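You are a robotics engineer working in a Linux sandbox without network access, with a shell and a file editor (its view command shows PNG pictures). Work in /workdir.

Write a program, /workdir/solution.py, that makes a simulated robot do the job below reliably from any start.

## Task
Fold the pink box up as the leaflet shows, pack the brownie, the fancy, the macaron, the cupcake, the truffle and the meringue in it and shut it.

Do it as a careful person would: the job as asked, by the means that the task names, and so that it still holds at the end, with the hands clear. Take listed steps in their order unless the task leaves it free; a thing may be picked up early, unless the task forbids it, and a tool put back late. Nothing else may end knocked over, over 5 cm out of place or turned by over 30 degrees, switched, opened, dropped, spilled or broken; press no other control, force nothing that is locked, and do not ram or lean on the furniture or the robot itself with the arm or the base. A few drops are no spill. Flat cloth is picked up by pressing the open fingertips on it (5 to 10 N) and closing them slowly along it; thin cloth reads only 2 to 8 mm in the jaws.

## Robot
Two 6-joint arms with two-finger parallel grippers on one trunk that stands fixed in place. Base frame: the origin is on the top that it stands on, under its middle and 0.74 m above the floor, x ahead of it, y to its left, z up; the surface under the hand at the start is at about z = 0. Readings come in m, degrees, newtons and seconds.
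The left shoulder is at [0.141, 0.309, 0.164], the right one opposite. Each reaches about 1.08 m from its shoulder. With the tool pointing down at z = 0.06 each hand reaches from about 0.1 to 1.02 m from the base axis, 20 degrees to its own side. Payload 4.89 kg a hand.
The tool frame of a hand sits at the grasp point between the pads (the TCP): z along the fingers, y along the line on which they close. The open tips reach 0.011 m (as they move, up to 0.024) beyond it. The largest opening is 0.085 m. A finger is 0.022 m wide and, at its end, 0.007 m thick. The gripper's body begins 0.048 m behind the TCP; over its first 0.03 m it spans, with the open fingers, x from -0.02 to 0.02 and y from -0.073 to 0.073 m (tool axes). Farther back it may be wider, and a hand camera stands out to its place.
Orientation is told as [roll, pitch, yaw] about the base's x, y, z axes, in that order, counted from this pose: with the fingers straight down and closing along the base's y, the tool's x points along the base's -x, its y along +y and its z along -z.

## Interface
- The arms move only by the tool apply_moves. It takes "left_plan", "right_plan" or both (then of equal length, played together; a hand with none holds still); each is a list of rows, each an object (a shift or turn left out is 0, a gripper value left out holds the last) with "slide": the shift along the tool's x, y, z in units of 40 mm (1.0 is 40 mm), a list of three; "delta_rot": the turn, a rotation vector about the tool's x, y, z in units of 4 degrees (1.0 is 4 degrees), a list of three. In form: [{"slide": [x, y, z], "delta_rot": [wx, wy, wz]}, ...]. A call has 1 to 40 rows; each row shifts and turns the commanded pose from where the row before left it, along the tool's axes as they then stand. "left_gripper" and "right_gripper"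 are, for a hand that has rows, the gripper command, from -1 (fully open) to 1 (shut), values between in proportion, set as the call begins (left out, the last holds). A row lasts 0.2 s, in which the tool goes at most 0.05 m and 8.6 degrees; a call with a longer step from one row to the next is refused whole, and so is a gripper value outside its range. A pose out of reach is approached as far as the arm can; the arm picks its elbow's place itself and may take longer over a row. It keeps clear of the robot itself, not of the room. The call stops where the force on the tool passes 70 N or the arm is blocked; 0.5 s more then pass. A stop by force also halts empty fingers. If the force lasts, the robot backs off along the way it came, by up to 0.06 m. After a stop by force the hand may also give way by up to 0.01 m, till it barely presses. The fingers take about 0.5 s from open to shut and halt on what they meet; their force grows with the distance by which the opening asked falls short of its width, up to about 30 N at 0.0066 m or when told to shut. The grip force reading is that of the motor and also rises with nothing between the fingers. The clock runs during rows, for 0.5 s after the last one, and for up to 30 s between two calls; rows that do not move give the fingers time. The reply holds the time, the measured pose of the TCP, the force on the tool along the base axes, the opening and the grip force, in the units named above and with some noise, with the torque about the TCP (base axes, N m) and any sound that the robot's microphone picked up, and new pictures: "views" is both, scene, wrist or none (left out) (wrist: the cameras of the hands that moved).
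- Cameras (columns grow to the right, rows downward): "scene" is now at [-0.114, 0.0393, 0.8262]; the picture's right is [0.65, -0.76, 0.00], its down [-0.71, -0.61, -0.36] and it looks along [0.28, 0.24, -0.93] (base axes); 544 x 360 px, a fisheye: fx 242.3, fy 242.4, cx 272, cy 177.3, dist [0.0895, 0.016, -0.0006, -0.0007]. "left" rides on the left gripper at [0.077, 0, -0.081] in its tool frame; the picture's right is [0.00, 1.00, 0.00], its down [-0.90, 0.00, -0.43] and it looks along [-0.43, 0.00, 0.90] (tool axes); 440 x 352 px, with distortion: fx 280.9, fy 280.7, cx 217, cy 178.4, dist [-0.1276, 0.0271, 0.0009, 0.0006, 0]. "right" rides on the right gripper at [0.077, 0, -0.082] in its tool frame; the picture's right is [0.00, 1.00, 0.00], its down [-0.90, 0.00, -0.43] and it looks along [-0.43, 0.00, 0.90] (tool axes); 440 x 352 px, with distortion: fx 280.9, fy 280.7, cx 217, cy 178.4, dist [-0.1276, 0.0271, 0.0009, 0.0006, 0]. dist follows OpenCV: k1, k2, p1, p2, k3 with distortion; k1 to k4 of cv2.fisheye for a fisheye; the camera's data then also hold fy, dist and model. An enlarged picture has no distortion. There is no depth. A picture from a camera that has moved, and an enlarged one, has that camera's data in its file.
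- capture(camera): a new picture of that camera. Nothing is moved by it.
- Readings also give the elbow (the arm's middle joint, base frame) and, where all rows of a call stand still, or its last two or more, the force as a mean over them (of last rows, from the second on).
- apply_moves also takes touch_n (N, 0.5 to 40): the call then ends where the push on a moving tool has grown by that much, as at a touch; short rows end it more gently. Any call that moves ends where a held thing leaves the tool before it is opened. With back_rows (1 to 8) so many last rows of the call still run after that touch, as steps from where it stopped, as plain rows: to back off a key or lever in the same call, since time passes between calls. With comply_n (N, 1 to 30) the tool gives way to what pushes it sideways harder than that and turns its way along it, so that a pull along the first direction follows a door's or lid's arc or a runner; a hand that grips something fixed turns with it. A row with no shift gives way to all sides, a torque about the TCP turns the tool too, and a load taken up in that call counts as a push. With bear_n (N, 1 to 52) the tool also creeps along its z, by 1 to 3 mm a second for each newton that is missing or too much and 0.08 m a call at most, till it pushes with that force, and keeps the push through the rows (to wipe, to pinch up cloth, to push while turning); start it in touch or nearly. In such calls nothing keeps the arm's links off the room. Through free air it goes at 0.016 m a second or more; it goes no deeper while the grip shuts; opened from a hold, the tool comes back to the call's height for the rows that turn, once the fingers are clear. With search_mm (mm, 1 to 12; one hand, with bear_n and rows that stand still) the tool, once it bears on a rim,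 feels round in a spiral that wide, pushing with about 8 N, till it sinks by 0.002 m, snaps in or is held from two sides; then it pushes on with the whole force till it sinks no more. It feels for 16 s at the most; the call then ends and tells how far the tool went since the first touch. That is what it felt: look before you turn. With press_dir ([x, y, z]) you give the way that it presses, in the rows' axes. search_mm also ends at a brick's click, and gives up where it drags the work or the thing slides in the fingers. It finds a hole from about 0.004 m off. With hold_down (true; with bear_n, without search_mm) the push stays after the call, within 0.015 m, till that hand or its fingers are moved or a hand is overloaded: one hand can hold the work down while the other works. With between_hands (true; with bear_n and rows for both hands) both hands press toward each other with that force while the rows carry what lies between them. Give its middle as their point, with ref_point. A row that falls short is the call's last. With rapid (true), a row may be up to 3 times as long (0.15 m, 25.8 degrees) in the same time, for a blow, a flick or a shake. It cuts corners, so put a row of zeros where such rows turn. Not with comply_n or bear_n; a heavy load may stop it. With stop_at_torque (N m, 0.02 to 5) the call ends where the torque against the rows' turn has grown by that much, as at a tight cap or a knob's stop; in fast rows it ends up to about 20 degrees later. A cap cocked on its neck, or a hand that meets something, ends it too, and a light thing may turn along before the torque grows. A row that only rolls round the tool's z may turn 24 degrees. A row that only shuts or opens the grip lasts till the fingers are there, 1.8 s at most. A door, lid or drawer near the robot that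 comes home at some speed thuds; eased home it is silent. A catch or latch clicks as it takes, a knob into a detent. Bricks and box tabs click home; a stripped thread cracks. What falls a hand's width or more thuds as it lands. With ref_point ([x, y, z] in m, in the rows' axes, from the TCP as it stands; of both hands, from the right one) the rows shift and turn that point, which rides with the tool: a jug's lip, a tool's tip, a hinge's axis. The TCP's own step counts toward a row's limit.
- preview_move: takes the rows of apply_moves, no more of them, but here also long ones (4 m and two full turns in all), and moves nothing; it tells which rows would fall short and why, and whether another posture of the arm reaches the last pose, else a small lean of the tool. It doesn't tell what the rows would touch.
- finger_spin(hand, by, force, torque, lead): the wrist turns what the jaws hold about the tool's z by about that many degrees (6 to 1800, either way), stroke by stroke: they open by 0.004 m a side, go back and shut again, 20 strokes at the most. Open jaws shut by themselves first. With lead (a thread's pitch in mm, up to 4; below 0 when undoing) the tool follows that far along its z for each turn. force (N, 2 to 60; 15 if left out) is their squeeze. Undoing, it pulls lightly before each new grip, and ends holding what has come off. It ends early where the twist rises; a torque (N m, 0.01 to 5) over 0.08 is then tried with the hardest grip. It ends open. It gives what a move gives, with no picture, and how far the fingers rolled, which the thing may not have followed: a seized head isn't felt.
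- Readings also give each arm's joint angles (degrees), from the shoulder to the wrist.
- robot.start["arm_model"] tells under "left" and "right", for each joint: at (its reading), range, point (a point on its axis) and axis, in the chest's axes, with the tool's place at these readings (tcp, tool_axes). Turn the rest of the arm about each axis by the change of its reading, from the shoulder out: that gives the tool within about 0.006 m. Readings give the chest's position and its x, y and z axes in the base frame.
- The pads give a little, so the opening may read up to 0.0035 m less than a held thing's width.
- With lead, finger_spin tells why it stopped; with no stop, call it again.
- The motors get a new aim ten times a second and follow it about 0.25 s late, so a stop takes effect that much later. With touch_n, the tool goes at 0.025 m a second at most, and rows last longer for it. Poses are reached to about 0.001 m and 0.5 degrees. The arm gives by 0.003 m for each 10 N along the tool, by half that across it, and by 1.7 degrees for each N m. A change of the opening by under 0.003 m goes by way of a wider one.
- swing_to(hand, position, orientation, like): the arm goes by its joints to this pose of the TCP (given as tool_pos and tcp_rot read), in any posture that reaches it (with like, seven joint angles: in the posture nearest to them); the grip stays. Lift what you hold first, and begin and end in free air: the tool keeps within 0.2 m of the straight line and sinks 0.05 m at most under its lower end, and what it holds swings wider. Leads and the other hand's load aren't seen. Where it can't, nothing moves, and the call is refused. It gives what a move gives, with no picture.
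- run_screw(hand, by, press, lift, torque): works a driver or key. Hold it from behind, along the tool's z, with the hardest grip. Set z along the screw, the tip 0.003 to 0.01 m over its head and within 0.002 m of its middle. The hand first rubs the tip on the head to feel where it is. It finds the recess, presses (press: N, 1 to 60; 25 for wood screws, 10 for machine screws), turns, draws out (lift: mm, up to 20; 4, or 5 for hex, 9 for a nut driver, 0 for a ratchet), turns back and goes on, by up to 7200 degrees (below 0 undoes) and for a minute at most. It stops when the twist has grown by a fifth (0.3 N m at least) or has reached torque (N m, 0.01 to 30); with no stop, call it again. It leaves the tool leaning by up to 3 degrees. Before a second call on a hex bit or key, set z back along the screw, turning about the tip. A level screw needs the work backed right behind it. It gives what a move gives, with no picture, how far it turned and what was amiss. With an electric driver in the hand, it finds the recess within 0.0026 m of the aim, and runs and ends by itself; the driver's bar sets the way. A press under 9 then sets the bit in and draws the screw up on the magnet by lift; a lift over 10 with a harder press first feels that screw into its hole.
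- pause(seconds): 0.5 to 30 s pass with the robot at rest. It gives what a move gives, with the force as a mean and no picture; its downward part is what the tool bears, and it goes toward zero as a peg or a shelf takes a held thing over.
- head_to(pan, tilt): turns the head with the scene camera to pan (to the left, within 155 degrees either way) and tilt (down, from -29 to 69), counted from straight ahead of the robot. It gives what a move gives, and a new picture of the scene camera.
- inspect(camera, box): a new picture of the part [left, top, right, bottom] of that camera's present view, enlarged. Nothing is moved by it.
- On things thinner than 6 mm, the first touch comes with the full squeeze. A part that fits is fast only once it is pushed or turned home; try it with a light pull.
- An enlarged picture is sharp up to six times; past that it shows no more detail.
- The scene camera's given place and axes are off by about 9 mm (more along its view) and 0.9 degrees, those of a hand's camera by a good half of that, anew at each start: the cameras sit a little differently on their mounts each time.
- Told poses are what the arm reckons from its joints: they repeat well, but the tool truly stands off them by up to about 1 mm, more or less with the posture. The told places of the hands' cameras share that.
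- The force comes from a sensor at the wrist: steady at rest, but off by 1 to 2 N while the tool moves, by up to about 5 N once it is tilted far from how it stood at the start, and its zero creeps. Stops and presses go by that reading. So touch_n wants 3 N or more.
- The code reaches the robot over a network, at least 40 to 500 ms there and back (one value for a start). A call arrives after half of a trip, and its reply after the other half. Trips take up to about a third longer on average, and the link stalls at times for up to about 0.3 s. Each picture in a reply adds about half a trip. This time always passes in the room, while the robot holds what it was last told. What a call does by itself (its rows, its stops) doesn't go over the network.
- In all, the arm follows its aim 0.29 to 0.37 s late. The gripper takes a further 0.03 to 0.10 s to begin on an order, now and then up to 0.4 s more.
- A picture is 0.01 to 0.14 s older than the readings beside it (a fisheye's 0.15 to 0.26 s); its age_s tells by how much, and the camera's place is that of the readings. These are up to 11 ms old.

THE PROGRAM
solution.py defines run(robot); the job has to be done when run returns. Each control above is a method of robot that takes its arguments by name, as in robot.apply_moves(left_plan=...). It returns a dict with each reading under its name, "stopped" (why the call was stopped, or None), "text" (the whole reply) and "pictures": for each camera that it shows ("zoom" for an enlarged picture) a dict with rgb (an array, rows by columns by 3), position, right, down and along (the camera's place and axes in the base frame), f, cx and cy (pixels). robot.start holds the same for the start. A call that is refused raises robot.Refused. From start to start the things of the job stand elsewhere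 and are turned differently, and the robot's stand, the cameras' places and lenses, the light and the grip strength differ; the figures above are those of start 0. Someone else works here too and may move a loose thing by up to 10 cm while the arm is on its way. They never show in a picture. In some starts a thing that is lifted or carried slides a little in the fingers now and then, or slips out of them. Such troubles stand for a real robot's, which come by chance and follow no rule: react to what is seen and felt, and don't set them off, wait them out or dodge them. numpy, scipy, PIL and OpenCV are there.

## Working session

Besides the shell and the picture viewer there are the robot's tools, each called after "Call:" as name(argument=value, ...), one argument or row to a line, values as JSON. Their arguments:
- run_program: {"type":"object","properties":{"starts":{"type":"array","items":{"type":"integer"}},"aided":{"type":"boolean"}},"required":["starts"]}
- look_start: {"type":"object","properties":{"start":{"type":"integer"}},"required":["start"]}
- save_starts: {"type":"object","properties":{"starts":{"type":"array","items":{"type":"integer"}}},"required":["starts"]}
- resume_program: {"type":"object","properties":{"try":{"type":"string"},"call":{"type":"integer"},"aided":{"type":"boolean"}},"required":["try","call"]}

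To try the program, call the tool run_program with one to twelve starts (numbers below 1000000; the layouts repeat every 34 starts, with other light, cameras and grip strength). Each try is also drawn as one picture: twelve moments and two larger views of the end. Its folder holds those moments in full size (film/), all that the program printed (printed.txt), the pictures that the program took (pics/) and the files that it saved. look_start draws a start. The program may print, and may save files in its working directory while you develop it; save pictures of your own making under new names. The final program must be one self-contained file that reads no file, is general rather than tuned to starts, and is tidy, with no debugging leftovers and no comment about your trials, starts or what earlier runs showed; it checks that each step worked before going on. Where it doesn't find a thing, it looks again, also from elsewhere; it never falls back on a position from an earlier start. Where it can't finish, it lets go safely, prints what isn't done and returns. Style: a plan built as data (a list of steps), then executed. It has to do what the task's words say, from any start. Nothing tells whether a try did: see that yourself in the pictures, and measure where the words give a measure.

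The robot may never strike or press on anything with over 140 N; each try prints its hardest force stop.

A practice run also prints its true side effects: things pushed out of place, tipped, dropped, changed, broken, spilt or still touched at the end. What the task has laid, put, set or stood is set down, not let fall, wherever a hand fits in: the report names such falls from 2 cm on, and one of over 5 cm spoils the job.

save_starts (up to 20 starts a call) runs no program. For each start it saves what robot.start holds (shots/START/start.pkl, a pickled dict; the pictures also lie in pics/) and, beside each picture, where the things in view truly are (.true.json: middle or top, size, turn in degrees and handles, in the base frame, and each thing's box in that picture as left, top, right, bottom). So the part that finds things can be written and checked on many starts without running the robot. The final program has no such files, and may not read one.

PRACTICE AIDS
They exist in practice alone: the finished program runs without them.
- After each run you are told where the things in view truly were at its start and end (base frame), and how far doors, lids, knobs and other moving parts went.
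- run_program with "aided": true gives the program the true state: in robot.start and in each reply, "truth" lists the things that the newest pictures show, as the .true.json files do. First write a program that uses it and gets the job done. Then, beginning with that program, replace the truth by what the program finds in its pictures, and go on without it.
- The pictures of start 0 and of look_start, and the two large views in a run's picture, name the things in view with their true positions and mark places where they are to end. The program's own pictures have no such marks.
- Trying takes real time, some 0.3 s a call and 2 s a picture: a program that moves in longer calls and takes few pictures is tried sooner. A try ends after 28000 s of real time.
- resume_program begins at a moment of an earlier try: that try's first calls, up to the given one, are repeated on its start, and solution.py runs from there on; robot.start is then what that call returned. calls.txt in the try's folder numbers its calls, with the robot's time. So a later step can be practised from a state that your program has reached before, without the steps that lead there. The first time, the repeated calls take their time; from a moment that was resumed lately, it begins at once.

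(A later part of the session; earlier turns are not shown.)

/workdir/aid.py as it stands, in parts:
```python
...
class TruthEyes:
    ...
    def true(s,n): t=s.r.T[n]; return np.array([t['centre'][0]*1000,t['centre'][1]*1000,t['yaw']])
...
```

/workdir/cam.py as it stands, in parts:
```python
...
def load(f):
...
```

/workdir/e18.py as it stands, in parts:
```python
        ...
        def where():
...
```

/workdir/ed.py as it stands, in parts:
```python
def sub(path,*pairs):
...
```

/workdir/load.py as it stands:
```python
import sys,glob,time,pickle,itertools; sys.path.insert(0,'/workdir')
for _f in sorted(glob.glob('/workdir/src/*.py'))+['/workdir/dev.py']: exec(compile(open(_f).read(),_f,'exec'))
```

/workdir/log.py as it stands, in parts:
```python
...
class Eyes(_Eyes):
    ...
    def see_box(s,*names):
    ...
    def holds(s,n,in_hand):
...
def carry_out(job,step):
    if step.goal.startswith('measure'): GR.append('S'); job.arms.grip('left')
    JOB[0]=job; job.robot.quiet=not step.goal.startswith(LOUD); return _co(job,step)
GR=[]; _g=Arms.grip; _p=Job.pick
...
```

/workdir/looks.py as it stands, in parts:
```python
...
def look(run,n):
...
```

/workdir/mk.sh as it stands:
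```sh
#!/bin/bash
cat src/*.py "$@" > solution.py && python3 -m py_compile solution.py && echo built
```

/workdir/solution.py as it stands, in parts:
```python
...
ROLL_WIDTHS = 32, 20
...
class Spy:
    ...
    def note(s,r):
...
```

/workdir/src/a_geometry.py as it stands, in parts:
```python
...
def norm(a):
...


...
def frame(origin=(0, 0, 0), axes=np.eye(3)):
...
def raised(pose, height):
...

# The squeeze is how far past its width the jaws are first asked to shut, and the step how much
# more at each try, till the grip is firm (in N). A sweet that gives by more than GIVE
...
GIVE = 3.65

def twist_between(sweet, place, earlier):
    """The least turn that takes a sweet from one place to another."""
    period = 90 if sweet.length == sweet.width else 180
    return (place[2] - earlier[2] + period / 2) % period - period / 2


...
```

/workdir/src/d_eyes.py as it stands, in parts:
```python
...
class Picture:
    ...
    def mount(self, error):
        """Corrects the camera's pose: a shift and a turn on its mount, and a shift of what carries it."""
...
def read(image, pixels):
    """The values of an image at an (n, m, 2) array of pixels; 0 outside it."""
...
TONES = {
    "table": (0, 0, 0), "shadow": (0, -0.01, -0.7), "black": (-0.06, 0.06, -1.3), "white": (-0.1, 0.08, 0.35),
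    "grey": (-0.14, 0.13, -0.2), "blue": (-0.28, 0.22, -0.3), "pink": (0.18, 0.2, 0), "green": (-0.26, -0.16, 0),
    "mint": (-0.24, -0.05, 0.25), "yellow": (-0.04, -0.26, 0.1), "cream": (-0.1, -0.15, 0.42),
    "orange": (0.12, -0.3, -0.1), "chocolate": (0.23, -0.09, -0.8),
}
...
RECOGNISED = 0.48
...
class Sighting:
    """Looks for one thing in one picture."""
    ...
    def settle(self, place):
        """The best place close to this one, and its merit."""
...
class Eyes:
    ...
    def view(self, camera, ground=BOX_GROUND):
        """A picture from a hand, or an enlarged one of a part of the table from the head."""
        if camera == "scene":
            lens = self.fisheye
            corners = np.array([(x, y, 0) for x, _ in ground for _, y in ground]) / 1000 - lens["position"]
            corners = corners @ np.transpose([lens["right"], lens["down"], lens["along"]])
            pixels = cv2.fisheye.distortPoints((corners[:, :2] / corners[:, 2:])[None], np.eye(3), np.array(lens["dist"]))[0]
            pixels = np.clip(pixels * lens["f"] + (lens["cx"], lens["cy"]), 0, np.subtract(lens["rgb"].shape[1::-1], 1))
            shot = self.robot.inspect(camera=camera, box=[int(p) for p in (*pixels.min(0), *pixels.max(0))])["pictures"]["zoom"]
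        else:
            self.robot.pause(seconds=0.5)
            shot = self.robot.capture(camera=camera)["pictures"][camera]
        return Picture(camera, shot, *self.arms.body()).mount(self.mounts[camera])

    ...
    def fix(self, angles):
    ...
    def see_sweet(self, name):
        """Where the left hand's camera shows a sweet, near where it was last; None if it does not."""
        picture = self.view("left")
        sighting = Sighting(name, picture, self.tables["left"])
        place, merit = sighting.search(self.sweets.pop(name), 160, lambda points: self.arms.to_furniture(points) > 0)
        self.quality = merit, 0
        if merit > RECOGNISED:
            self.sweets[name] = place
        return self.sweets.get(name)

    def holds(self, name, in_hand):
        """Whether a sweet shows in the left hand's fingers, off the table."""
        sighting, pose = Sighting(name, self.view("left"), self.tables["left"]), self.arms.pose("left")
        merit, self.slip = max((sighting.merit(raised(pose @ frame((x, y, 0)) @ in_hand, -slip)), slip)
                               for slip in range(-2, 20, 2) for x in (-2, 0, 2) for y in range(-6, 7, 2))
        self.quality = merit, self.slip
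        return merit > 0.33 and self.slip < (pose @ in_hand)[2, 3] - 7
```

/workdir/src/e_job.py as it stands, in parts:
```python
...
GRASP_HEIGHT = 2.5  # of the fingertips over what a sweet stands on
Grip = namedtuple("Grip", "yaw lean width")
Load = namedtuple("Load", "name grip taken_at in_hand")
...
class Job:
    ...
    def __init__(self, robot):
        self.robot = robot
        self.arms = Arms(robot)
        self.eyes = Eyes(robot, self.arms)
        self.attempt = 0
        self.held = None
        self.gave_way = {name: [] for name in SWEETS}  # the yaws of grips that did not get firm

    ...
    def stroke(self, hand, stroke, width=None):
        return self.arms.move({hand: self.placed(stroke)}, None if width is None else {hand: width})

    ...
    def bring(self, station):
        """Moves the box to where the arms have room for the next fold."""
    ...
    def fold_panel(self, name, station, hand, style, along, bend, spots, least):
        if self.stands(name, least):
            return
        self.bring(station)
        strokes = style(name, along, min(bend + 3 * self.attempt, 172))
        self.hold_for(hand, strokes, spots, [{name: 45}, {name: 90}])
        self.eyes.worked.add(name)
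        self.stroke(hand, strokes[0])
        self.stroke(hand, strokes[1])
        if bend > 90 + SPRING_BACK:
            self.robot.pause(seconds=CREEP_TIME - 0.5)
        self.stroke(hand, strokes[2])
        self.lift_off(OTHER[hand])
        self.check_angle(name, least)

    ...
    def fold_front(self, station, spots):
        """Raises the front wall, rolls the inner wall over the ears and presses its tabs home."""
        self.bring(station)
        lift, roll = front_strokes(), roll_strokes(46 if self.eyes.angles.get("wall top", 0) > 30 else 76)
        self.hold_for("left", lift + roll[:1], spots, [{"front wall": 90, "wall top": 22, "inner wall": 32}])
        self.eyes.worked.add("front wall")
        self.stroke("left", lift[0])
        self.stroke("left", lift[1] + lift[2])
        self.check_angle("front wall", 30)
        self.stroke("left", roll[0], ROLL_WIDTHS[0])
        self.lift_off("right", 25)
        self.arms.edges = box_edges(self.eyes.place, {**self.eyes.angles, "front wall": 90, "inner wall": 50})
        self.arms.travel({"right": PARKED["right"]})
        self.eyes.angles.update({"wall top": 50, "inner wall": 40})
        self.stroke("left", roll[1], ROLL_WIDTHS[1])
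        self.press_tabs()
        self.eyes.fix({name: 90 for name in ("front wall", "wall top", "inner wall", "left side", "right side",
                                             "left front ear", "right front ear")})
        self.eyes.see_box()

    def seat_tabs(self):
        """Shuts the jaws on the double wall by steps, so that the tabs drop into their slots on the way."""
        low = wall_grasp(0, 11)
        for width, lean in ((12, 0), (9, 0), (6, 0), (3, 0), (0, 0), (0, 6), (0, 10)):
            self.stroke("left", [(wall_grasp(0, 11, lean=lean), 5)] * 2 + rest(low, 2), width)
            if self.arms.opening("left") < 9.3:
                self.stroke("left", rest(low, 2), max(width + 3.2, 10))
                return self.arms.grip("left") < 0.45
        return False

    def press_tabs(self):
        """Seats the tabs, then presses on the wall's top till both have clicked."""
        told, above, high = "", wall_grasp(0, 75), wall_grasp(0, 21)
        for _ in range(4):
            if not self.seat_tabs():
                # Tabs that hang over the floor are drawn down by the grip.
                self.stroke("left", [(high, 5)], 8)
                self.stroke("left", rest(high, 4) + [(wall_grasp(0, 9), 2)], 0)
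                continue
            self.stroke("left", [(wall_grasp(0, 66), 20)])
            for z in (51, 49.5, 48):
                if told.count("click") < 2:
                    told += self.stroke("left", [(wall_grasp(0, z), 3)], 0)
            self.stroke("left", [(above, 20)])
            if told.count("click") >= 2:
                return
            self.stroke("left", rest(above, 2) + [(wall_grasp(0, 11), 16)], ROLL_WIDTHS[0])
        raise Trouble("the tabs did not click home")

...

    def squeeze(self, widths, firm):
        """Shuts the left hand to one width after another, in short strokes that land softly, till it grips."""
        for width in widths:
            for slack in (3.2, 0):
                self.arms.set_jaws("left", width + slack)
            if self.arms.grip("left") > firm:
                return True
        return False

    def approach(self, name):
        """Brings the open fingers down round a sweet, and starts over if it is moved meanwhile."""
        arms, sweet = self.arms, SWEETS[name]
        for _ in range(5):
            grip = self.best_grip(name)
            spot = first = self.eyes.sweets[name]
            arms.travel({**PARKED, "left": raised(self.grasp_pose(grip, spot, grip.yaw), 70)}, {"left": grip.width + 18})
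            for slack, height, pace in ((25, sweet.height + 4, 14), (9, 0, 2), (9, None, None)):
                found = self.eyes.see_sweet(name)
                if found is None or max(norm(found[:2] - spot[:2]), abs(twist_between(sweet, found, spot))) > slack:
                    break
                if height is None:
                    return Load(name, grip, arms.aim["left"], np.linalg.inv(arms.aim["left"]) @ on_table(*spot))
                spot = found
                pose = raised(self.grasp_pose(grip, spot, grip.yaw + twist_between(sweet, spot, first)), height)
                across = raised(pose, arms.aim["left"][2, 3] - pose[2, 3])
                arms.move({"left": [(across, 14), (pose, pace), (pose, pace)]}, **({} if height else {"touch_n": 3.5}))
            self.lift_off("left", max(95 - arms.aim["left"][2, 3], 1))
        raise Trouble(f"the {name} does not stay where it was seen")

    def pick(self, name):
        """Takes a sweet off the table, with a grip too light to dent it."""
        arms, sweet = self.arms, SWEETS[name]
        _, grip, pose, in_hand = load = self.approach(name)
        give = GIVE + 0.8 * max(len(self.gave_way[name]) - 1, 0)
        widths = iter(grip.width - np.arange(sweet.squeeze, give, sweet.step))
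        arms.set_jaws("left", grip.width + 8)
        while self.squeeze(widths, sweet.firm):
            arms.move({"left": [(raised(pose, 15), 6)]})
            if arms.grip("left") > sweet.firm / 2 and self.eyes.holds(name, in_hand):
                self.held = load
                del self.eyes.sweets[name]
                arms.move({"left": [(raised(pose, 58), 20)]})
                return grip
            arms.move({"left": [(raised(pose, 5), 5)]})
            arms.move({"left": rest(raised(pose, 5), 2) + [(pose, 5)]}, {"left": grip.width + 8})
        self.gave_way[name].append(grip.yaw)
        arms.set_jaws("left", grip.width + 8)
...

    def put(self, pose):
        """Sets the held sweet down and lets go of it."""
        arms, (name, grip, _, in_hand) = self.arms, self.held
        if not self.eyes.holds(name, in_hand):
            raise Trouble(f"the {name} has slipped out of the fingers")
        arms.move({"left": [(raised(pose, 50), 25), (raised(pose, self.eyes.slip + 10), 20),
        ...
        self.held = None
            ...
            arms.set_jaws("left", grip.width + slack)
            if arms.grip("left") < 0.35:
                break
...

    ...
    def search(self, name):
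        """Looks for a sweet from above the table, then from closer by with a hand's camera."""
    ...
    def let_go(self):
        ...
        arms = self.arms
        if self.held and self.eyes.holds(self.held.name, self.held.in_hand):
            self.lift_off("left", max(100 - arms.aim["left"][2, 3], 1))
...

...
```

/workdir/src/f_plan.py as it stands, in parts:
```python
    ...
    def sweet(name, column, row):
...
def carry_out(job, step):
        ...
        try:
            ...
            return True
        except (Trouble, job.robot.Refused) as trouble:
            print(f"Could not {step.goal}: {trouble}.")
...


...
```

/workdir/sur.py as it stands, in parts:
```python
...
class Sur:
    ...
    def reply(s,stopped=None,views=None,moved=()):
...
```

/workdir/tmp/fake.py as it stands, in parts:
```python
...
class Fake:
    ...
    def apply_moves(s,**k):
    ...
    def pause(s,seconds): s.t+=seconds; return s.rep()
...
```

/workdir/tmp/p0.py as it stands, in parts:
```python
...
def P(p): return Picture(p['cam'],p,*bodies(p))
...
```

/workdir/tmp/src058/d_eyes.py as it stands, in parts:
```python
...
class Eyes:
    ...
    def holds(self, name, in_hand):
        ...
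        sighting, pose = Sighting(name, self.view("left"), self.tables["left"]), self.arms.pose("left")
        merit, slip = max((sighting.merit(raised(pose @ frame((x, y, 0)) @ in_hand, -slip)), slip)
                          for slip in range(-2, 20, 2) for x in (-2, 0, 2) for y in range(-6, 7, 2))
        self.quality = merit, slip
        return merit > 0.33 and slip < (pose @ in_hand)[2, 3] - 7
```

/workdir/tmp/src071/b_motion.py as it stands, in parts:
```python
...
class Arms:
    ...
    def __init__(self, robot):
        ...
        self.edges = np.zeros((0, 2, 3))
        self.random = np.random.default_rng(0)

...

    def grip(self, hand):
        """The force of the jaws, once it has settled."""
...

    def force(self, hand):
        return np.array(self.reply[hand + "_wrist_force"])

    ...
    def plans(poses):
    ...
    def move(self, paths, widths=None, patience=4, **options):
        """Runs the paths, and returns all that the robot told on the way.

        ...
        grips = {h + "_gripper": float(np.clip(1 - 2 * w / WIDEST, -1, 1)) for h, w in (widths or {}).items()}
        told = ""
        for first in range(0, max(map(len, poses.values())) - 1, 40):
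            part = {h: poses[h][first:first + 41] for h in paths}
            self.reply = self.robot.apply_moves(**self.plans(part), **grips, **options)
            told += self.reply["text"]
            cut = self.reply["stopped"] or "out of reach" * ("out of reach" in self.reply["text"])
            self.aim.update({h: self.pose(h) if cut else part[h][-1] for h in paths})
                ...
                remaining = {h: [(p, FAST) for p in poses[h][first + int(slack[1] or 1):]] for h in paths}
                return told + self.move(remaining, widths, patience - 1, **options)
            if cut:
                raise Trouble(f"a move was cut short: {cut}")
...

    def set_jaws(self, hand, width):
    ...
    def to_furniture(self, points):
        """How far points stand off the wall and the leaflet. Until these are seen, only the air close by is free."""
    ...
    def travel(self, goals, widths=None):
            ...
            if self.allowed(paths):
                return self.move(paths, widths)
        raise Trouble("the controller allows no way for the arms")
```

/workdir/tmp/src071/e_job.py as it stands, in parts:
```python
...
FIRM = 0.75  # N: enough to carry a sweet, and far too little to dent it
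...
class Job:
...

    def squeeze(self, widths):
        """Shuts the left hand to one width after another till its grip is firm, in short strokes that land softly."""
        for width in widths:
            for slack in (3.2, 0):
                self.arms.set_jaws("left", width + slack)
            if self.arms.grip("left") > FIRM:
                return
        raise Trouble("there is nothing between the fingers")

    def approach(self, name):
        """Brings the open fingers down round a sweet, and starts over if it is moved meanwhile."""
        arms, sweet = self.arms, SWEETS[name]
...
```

View /workdir/tmp/m.png

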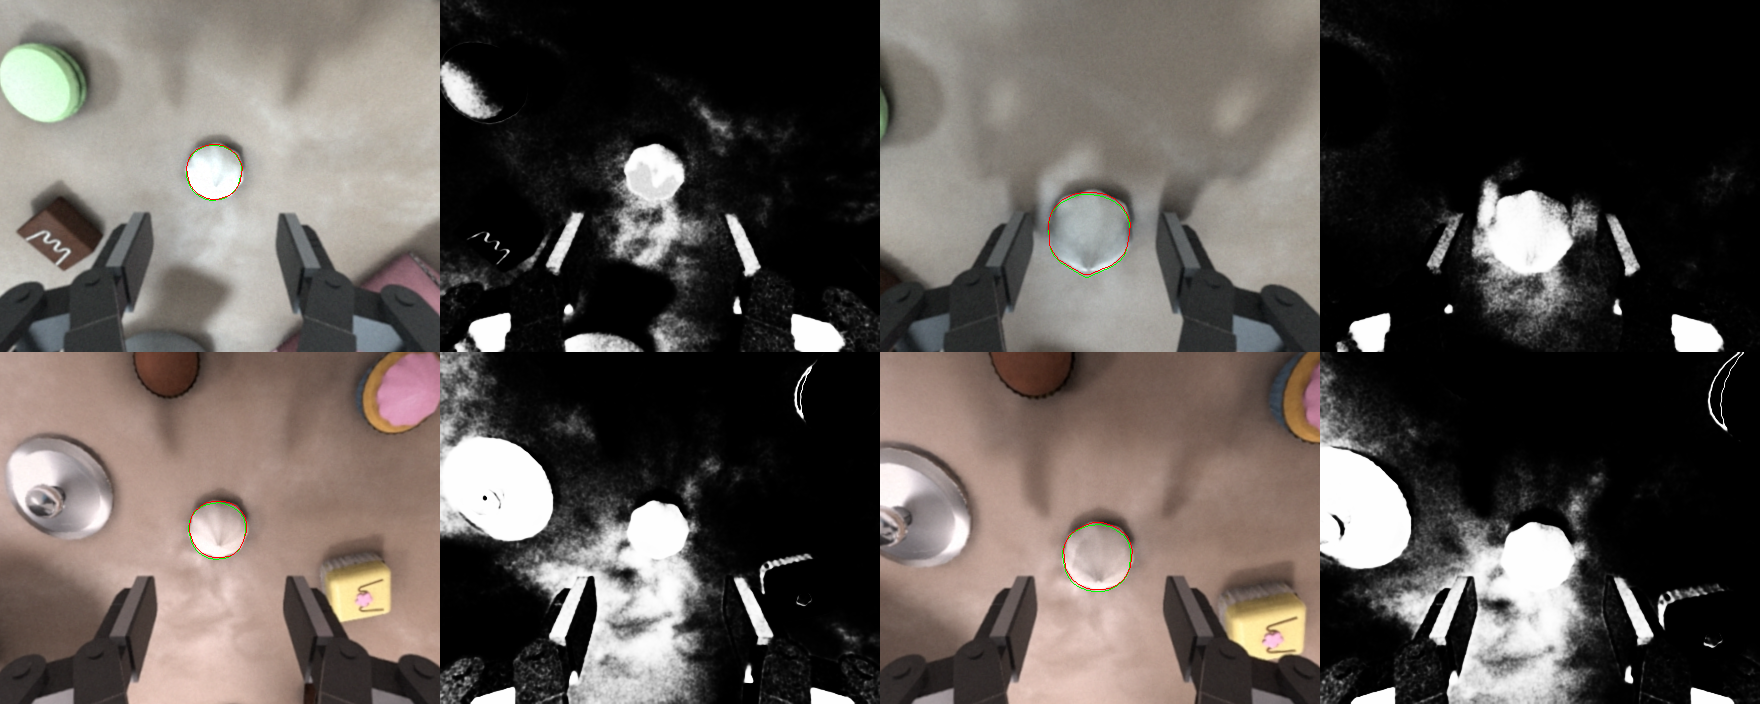

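```bash
cd /workdir && export OMP_NUM_THREADS=1; cat > tmp/q12.py <<'EOF'
exec(open('/workdir/tmp/p0.py').read()); np.set_printoptions(precision=2); true=lambda t:np.array([t['centre'][0]*1000,t['centre'][1]*1000,t['yaw']])
W=np.array(TONES['white']); n='meringue'; rows=[]
for f in sorted(glob.glob('/workdir/runs/0[67]*/look*.pkl')+glob.glob('/workdir/runs/058*/look*.pkl')):
    if int(f[-7:-4])<70: continue
    d=pickle.load(open(f,'rb'))
    if d['tag']!='sweet' or d['name']!=n or n not in d['truth']: continue
    d=look(f.split('/')[-2],int(f[-7:-4])); p=P(d['pics'][-1]).mount(d['mounts']['left']); T=true(d['truth'][n])
    fits=[Sighting(n,p,d['tables']['left']+s*W).search(d['guess'],160,lambda q:q[:,0]>-999) for s in (-.25,0,.25,.5,.75)]
    rows.append((f[14:-4],[m for _,m in fits],[norm(pl[:2]-T[:2]) if m else 99 for pl,m in fits]))
M=np.array([r[1] for r in rows]); E=np.array([r[2] for r in rows]); print(len(M),np.percentile(M,[0,5,50],axis=0)); print('worst false',np.where(E>5,M,0).max(0))
for i in np.argsort(M[:,1])[:14]: print(rows[i][0],M[i],E[i].round(0))
EOF
python3 tmp/q12.py
```

```text
256 [[0.22 0.45 0.33 0.   0.  ]
 [0.56 0.75 0.54 0.17 0.  ]
 [0.93 1.02 1.01 0.6  0.03]]
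worst false [0.35 0.   0.45 0.42 0.39]
075_start84/look098 [0.26 0.45 0.64 0.42 0.25] [165.   1.   1.  91.  91.]
075_start81/look096 [0.24 0.45 0.45 0.19 0.07] [  2.   1.   1. 101. 100.]
075_start81/look094 [0.33 0.51 0.37 0.   0.  ] [178.   1.   1.  99.  99.]
075_start84/look097 [0.29 0.52 0.73 0.55 0.36] [129.   1.   1.   1. 115.]
075_start81/look095 [0.33 0.53 0.57 0.35 0.18] [169.   1.   1. 166. 168.]
075_start84/look096 [0.27 0.62 0.81 0.59 0.32] [131.   1.   1.   1. 117.]
064_start49/look103 [0.35 0.63 0.53 0.2  0.  ] [124.   1.   1. 120.  99.]
058_start0/look107 [0.42 0.68 0.71 0.37 0.09] [  2.   1.   1.   1. 180.]
071_start68/look109 [0.46 0.71 0.72 0.23 0.12] [  1.   1.   1.   1. 181.]
058_start14/look115 [0.84 0.73 0.57 0.38 0.19] [2. 2. 2. 2. 3.]
075_start71/look156 [0.88 0.73 0.49 0.2  0.  ] [ 1.  1.  1.  1. 99.]
058_start0/look108 [0.6  0.74 0.64 0.26 0.  ] [ 2.  1.  1.  1. 99.]
071_start68/look110 [0.58 0.74 0.69 0.21 0.  ] [ 1.  1.  2.  2. 99.]
071_start71/look124 [0.89 0.75 0.52 0.26 0.02] [ 1.  1.  0.  1. 41.]
```

```bash
cd /workdir && export OMP_NUM_THREADS=1; python3 - <<'EOF'
from ed import sub
sub('src/a_geometry.py',('# The squeeze is','\n\n\ndef twist_between'),'''# The squeezes are how far past its width the jaws may be asked to shut, from the lightest to the
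# most that it bears.
Sweet = namedtuple("Sweet", "length width height cornered squeezes")
SWEETS = {
    "brownie": Sweet(46, 34, 22, True, np.linspace(2.7, 3.2, 2)),
    "fancy": Sweet(40, 40, 24, True, np.linspace(1.2, 3.2, 6)),
    "macaron": Sweet(41, 41, 23, False, np.linspace(0.5, 3.3, 8)),
    "cupcake": Sweet(40, 40, 37, False, np.linspace(3.7, 4.2, 2)),
    "truffle": Sweet(31, 31, 27, False, np.linspace(1.6, 3.6, 6)),
    "meringue": Sweet(40, 40, 31, False, np.linspace(0.4, 3.7, 12)),
}''')
sub('src/b_motion.py','        self.random = np','        self.clicks = 0  # heard so far\n        self.random = np',
('    def grip(self','    def force('),'''    def note(self, reply):
        self.reply = reply
        self.clicks += reply["text"].count("click")

    def wait(self, seconds):
        self.note(self.robot.pause(seconds=seconds))
        return self.reply

    def grip(self, hand):
        """The force of the jaws, once it has settled."""
        return np.median([self.wait(0.5)[hand + "_grasp_force"] for _ in range(3)])

''',
'"""Runs the paths, and returns all that the robot told on the way.','"""Runs the paths.',
'        told = ""\n','',
'''            self.reply = self.robot.apply_moves(**self.plans(part), **grips, **options)
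            told += self.reply["text"]
''','''            self.note(self.robot.apply_moves(**self.plans(part), **grips, **options))
''','return told + self.move(','return self.move(','        return told\n','')
sub('src/d_eyes.py','self.robot.pause(seconds=0.5)','self.arms.wait(0.5)',
('        picture = self.view("left")\n        sighting','        if merit > RECOGNISED:\n            self.sweets[name] = place\n        return'),
'''        sighting, expected = Sighting(name, self.view("left"), self.tables["left"]), self.sweets.pop(name)
        place, merit = sighting.settle(expected)
        stayed = place, merit + 0.2 * (norm(place[:2] - expected[:2]) < 8)
        moved = sighting.search(expected, 160, lambda points: self.arms.to_furniture(points) > 0)
        place, merit = max(stayed, moved, key=lambda fit: fit[1])
        self.quality = merit, 0
''',
('        merit, self.slip = max(',None),'''        merit, slip = max((sighting.merit(raised(pose @ frame((x, y, 0)) @ in_hand, -slip)), slip)
                          for slip in range(-2, 20, 2) for x in (-2, 0, 2) for y in range(-6, 7, 2))
        self.quality = merit, slip
        shows = merit > 0.33
        self.slip = slip if shows else 0
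        return shows and slip < (pose @ in_hand)[2, 3] - 7


''')
sub('src/e_job.py','self.robot.pause(seconds=','self.arms.wait(',
'Grip = namedtuple("Grip"','FIRM, LIGHT, EMPTY = 0.75, 0.45, 0.25  # grips, in N, far below what dents a sweet\nGrip = namedtuple("Grip"',
'        return self.arms.move({hand: self.placed','        self.arms.move({hand: self.placed',
'''        """Raises the front wall, rolls the inner wall over the ears and presses its tabs home."""
        self.bring(station)
''','''        """Raises the front wall, rolls the inner wall over the ears and presses its tabs home."""
        if not self.locked():
            self.roll_front(station, spots)
            self.press_tabs()
        self.eyes.fix({name: 90 for name in ("front wall", "wall top", "inner wall", "left side", "right side",
                                             "left front ear", "right front ear")})
        self.eyes.see_box()

    def locked(self):
        """Whether both tabs of the inner wall have clicked home."""
        return self.arms.clicks >= 2

    def roll_front(self, station, spots):
        self.bring(station)
''',
('        self.stroke("left", roll[1], ROLL_WIDTHS[1])','    def seat_tabs'),'        self.stroke("left", roll[1], ROLL_WIDTHS[1])\n\n',
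'told, above, high = "", wall','above, high = wall',
'''if told.count("click") < 2:
                    told += self''','''if not self.locked():
                    self''','if told.count("click") >= 2:','if self.locked():',
('    def squeeze(','    def approach'),'''    def squeeze(self, widths):
        """Uses up widths till the left hand grips. It shuts to each in a short stroke, which lands softly."""
        while widths:
            width = widths.pop(0)
            for slack in (3.2, 0):
                self.arms.set_jaws("left", width + slack)
            if self.arms.grip("left") > (FIRM if widths else LIGHT):
                return True
        return False

''',
'"""Takes a sweet off the table, with a grip too light to dent it."""','"""Takes a sweet up with a light grip. One that gives way is taken by its other sides next time."""',
('        give = GIVE','            arms.move({"left": [(raised(pose, 15)'),'''        deeper = 0.6 * max(len(self.gave_way[name]) - 1, 0)
        widths = list(grip.width - sweet.squeezes - deeper * np.linspace(0, 1, len(sweet.squeezes)))
        arms.set_jaws("left", grip.width + 8)
        while self.squeeze(widths):
''','> sweet.firm / 2 and','> EMPTY and',
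'''    def put(self, pose):''','''    def still_held(self):
        return self.held and (self.eyes.holds(self.held.name, self.held.in_hand) or self.arms.grip("left") > EMPTY)

    def put(self, pose):''','        if not self.eyes.holds(name, in_hand):\n            raise','        if not self.still_held():\n            raise',
'arms.grip("left") < 0.35','arms.grip("left") < EMPTY',
'if self.held and self.eyes.holds(self.held.name, self.held.in_hand):','if self.still_held():',
'        self.robot = robot\n        self.arms = Arms','        self.arms = Arms')
sub('src/f_plan.py','job.robot.Refused','job.arms.robot.Refused')
sub('log.py','job.robot.quiet','job.arms.robot.quiet')
open('mk.sh','w').write('''#!/bin/bash
if [ $# = 0 ]; then cat src/*.py | grep -v 'self.quality' > solution.py; else cat src/*.py "$@" > solution.py; fi
python3 -m py_compile solution.py && echo built
''')
EOF
./mk.sh; awk 'length>120{print FILENAME": "FNR": "length}' src/*.py; python3 -m pyflakes solution.py 2>&1 | head; grep -n "self.robot" src/e_job.py; cat dry.sh; sed -n 1,40p tmp/fake.py
```

```text
built
src/b_motion.py: 167: 123
src/d_eyes.py: 159: 125
src/d_eyes.py: 225: 131
src/d_eyes.py: 311: 126
src/d_eyes.py: 398: 125
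src/d_eyes.py: 400: 128
src/d_eyes.py: 473: 121
src/d_eyes.py: 500: 132
src/e_job.py: 125: 122
src/e_job.py: 126: 122
src/e_job.py: 388: 121
src/f_plan.py: 13: 121
src/f_plan.py: 18: 122
src/f_plan.py: 21: 128
python3.13: No module named pyflakes
export OMP_NUM_THREADS=1; cd /workdir
(timeout 560 python3 tmp/dry.py 0 1 2 3 4 5 6 7 8 9 10 11 > tmp/a.txt 2>&1 &  timeout 560 python3 tmp/dry.py 12 13 14 15 16 17 18 19 21 22 23 > tmp/b.txt 2>&1; wait); cat tmp/a.txt tmp/b.txt | cut -c1-230
"""kinematic-only robot to dry-run plans"""
import sys; sys.path.insert(0,'/workdir')
from load import *
exec(open('/workdir/exp_common.py').read())
class Fake:
    class Refused(Exception): pass
    def __init__(s,place,angles={}):
        s.P={'left':frame((400,500,320),FINGERS_DOWN),'right':frame((470,40,290),FINGERS_DOWN)}; s.t=0; s.pl=np.array(place,float); s.an=dict(angles); s.start=s.rep(); s.gap=999
    def rep(s):
        r={'text':'','stopped':None,'time_s':s.t}
        for h,p in s.P.items(): r.update({h+'_tool_pos':p[:3,3]/1000,h+'_tcp_rot':Rotation.from_matrix(p[:3,:3]@FINGERS_DOWN).as_euler('xyz',degrees=True),h+'_opening':0,h+'_wrist_force':[0,0,0]})
        return r
    def apply_moves(s,**k):
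        n=len(k.get('left_plan') or k['right_plan']); s.t+=n*.2+.75
        for i in range(n):
            for h in HANDS:
                if h+'_plan' in k: r=k[h+'_plan'][i]; s.P[h]=s.P[h]@frame(np.multiply(r['slide'],40),turn(r['delta_rot'],4))
            s.gap=min(s.gap,capsule_gaps(*[v for h in HANDS for v in (arm_shape(h,arm_joints(h,s.P[h]),10)[1],RADII)]).min())
        return s.rep()
    def pause(s,seconds): s.t+=seconds; return s.rep()
    def place(s): return s.pl
    def angles(s): return s.an

    def preview_move(s,**k): return {'text':''}
```

```bash
cd /workdir && cat mk.sh && wc -l src/*.py && awk 'length>120{print FILENAME":"FNR": "$0}' src/*.py
```

```text
#!/bin/bash
if [ $# = 0 ]; then cat src/*.py | grep -v 'self.quality' > solution.py; else cat src/*.py "$@" > solution.py; fi
python3 -m py_compile solution.py && echo built
  261 src/a_geometry.py
  215 src/b_motion.py
  144 src/c_paths.py
  530 src/d_eyes.py
  520 src/e_job.py
   74 src/f_plan.py
 1744 total
src/b_motion.py:167:             target = target + spread * self.random.normal(size=12) * self.random.uniform(0.1, min(0.3 + attempt / 50, 1.5))
src/d_eyes.py:159:         dot(m.picture.pixels(each(poses[RIM_PANEL[m.chosen]], m.faces)) - m.pixels, m.normals) / m.scale * (m.support > 0.15)
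src/d_eyes.py:225:                 for a in range(0, 103, 3) for ears in ((0, -20, -41) if a > 55 else (0,))] + [{name: a} for a in range(75, 103, 3)]
src/d_eyes.py:311:             starts = [np.array([place[0] + x, place[1] + y, yaw + 7 * again]) for x in shifts for y in shifts for yaw in yaws]
src/d_eyes.py:398:             pixels = cv2.fisheye.distortPoints((corners[:, :2] / corners[:, 2:])[None], np.eye(3), np.array(lens["dist"]))[0]
src/d_eyes.py:400:             shot = self.robot.inspect(camera=camera, box=[int(p) for p in (*pixels.min(0), *pixels.max(0))])["pictures"]["zoom"]
src/d_eyes.py:473:             shapes = sorted(likely_shapes(name), key=lambda shape: -agreement(pictures, place, {**self.angles, **shape}))
src/d_eyes.py:500:         found = {name: Sighting(name, picture, self.tables[picture.camera]).search(middle, 520, partial(self.clear_ground, picture))
src/e_job.py:125:             sides = [PANELS[side].crease[0] for side in ("left side", "right side") if self.eyes.angles.get(side, 0) > 70]
src/e_job.py:126:             grips = [(tip_pose((x, y, 30), hand_axes(yaw)), 40) for x in sides for y in (0, 40, -40) for yaw in (90, 270)]
src/e_job.py:388:             arms.travel({**PARKED, "left": raised(self.grasp_pose(grip, spot, grip.yaw), 70)}, {"left": grip.width + 18})
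src/f_plan.py:13:     first, second, third, fourth, fifth = (80, -195, 0), (97, -184, 7), (55, -195, 18), (52, -185, -64), (108, -182, -35)
src/f_plan.py:18:             name=name, station=station, hand=hand, style=style, along=along, bend=bend, least=least, spots=spots(xs, ys)))
src/f_plan.py:21:         return Step(f"fold the {name}", Job.fold_ear, dict(name=name, station=station, hand=hand, yaw=yaw, spots=spots(xs, ys)))
```

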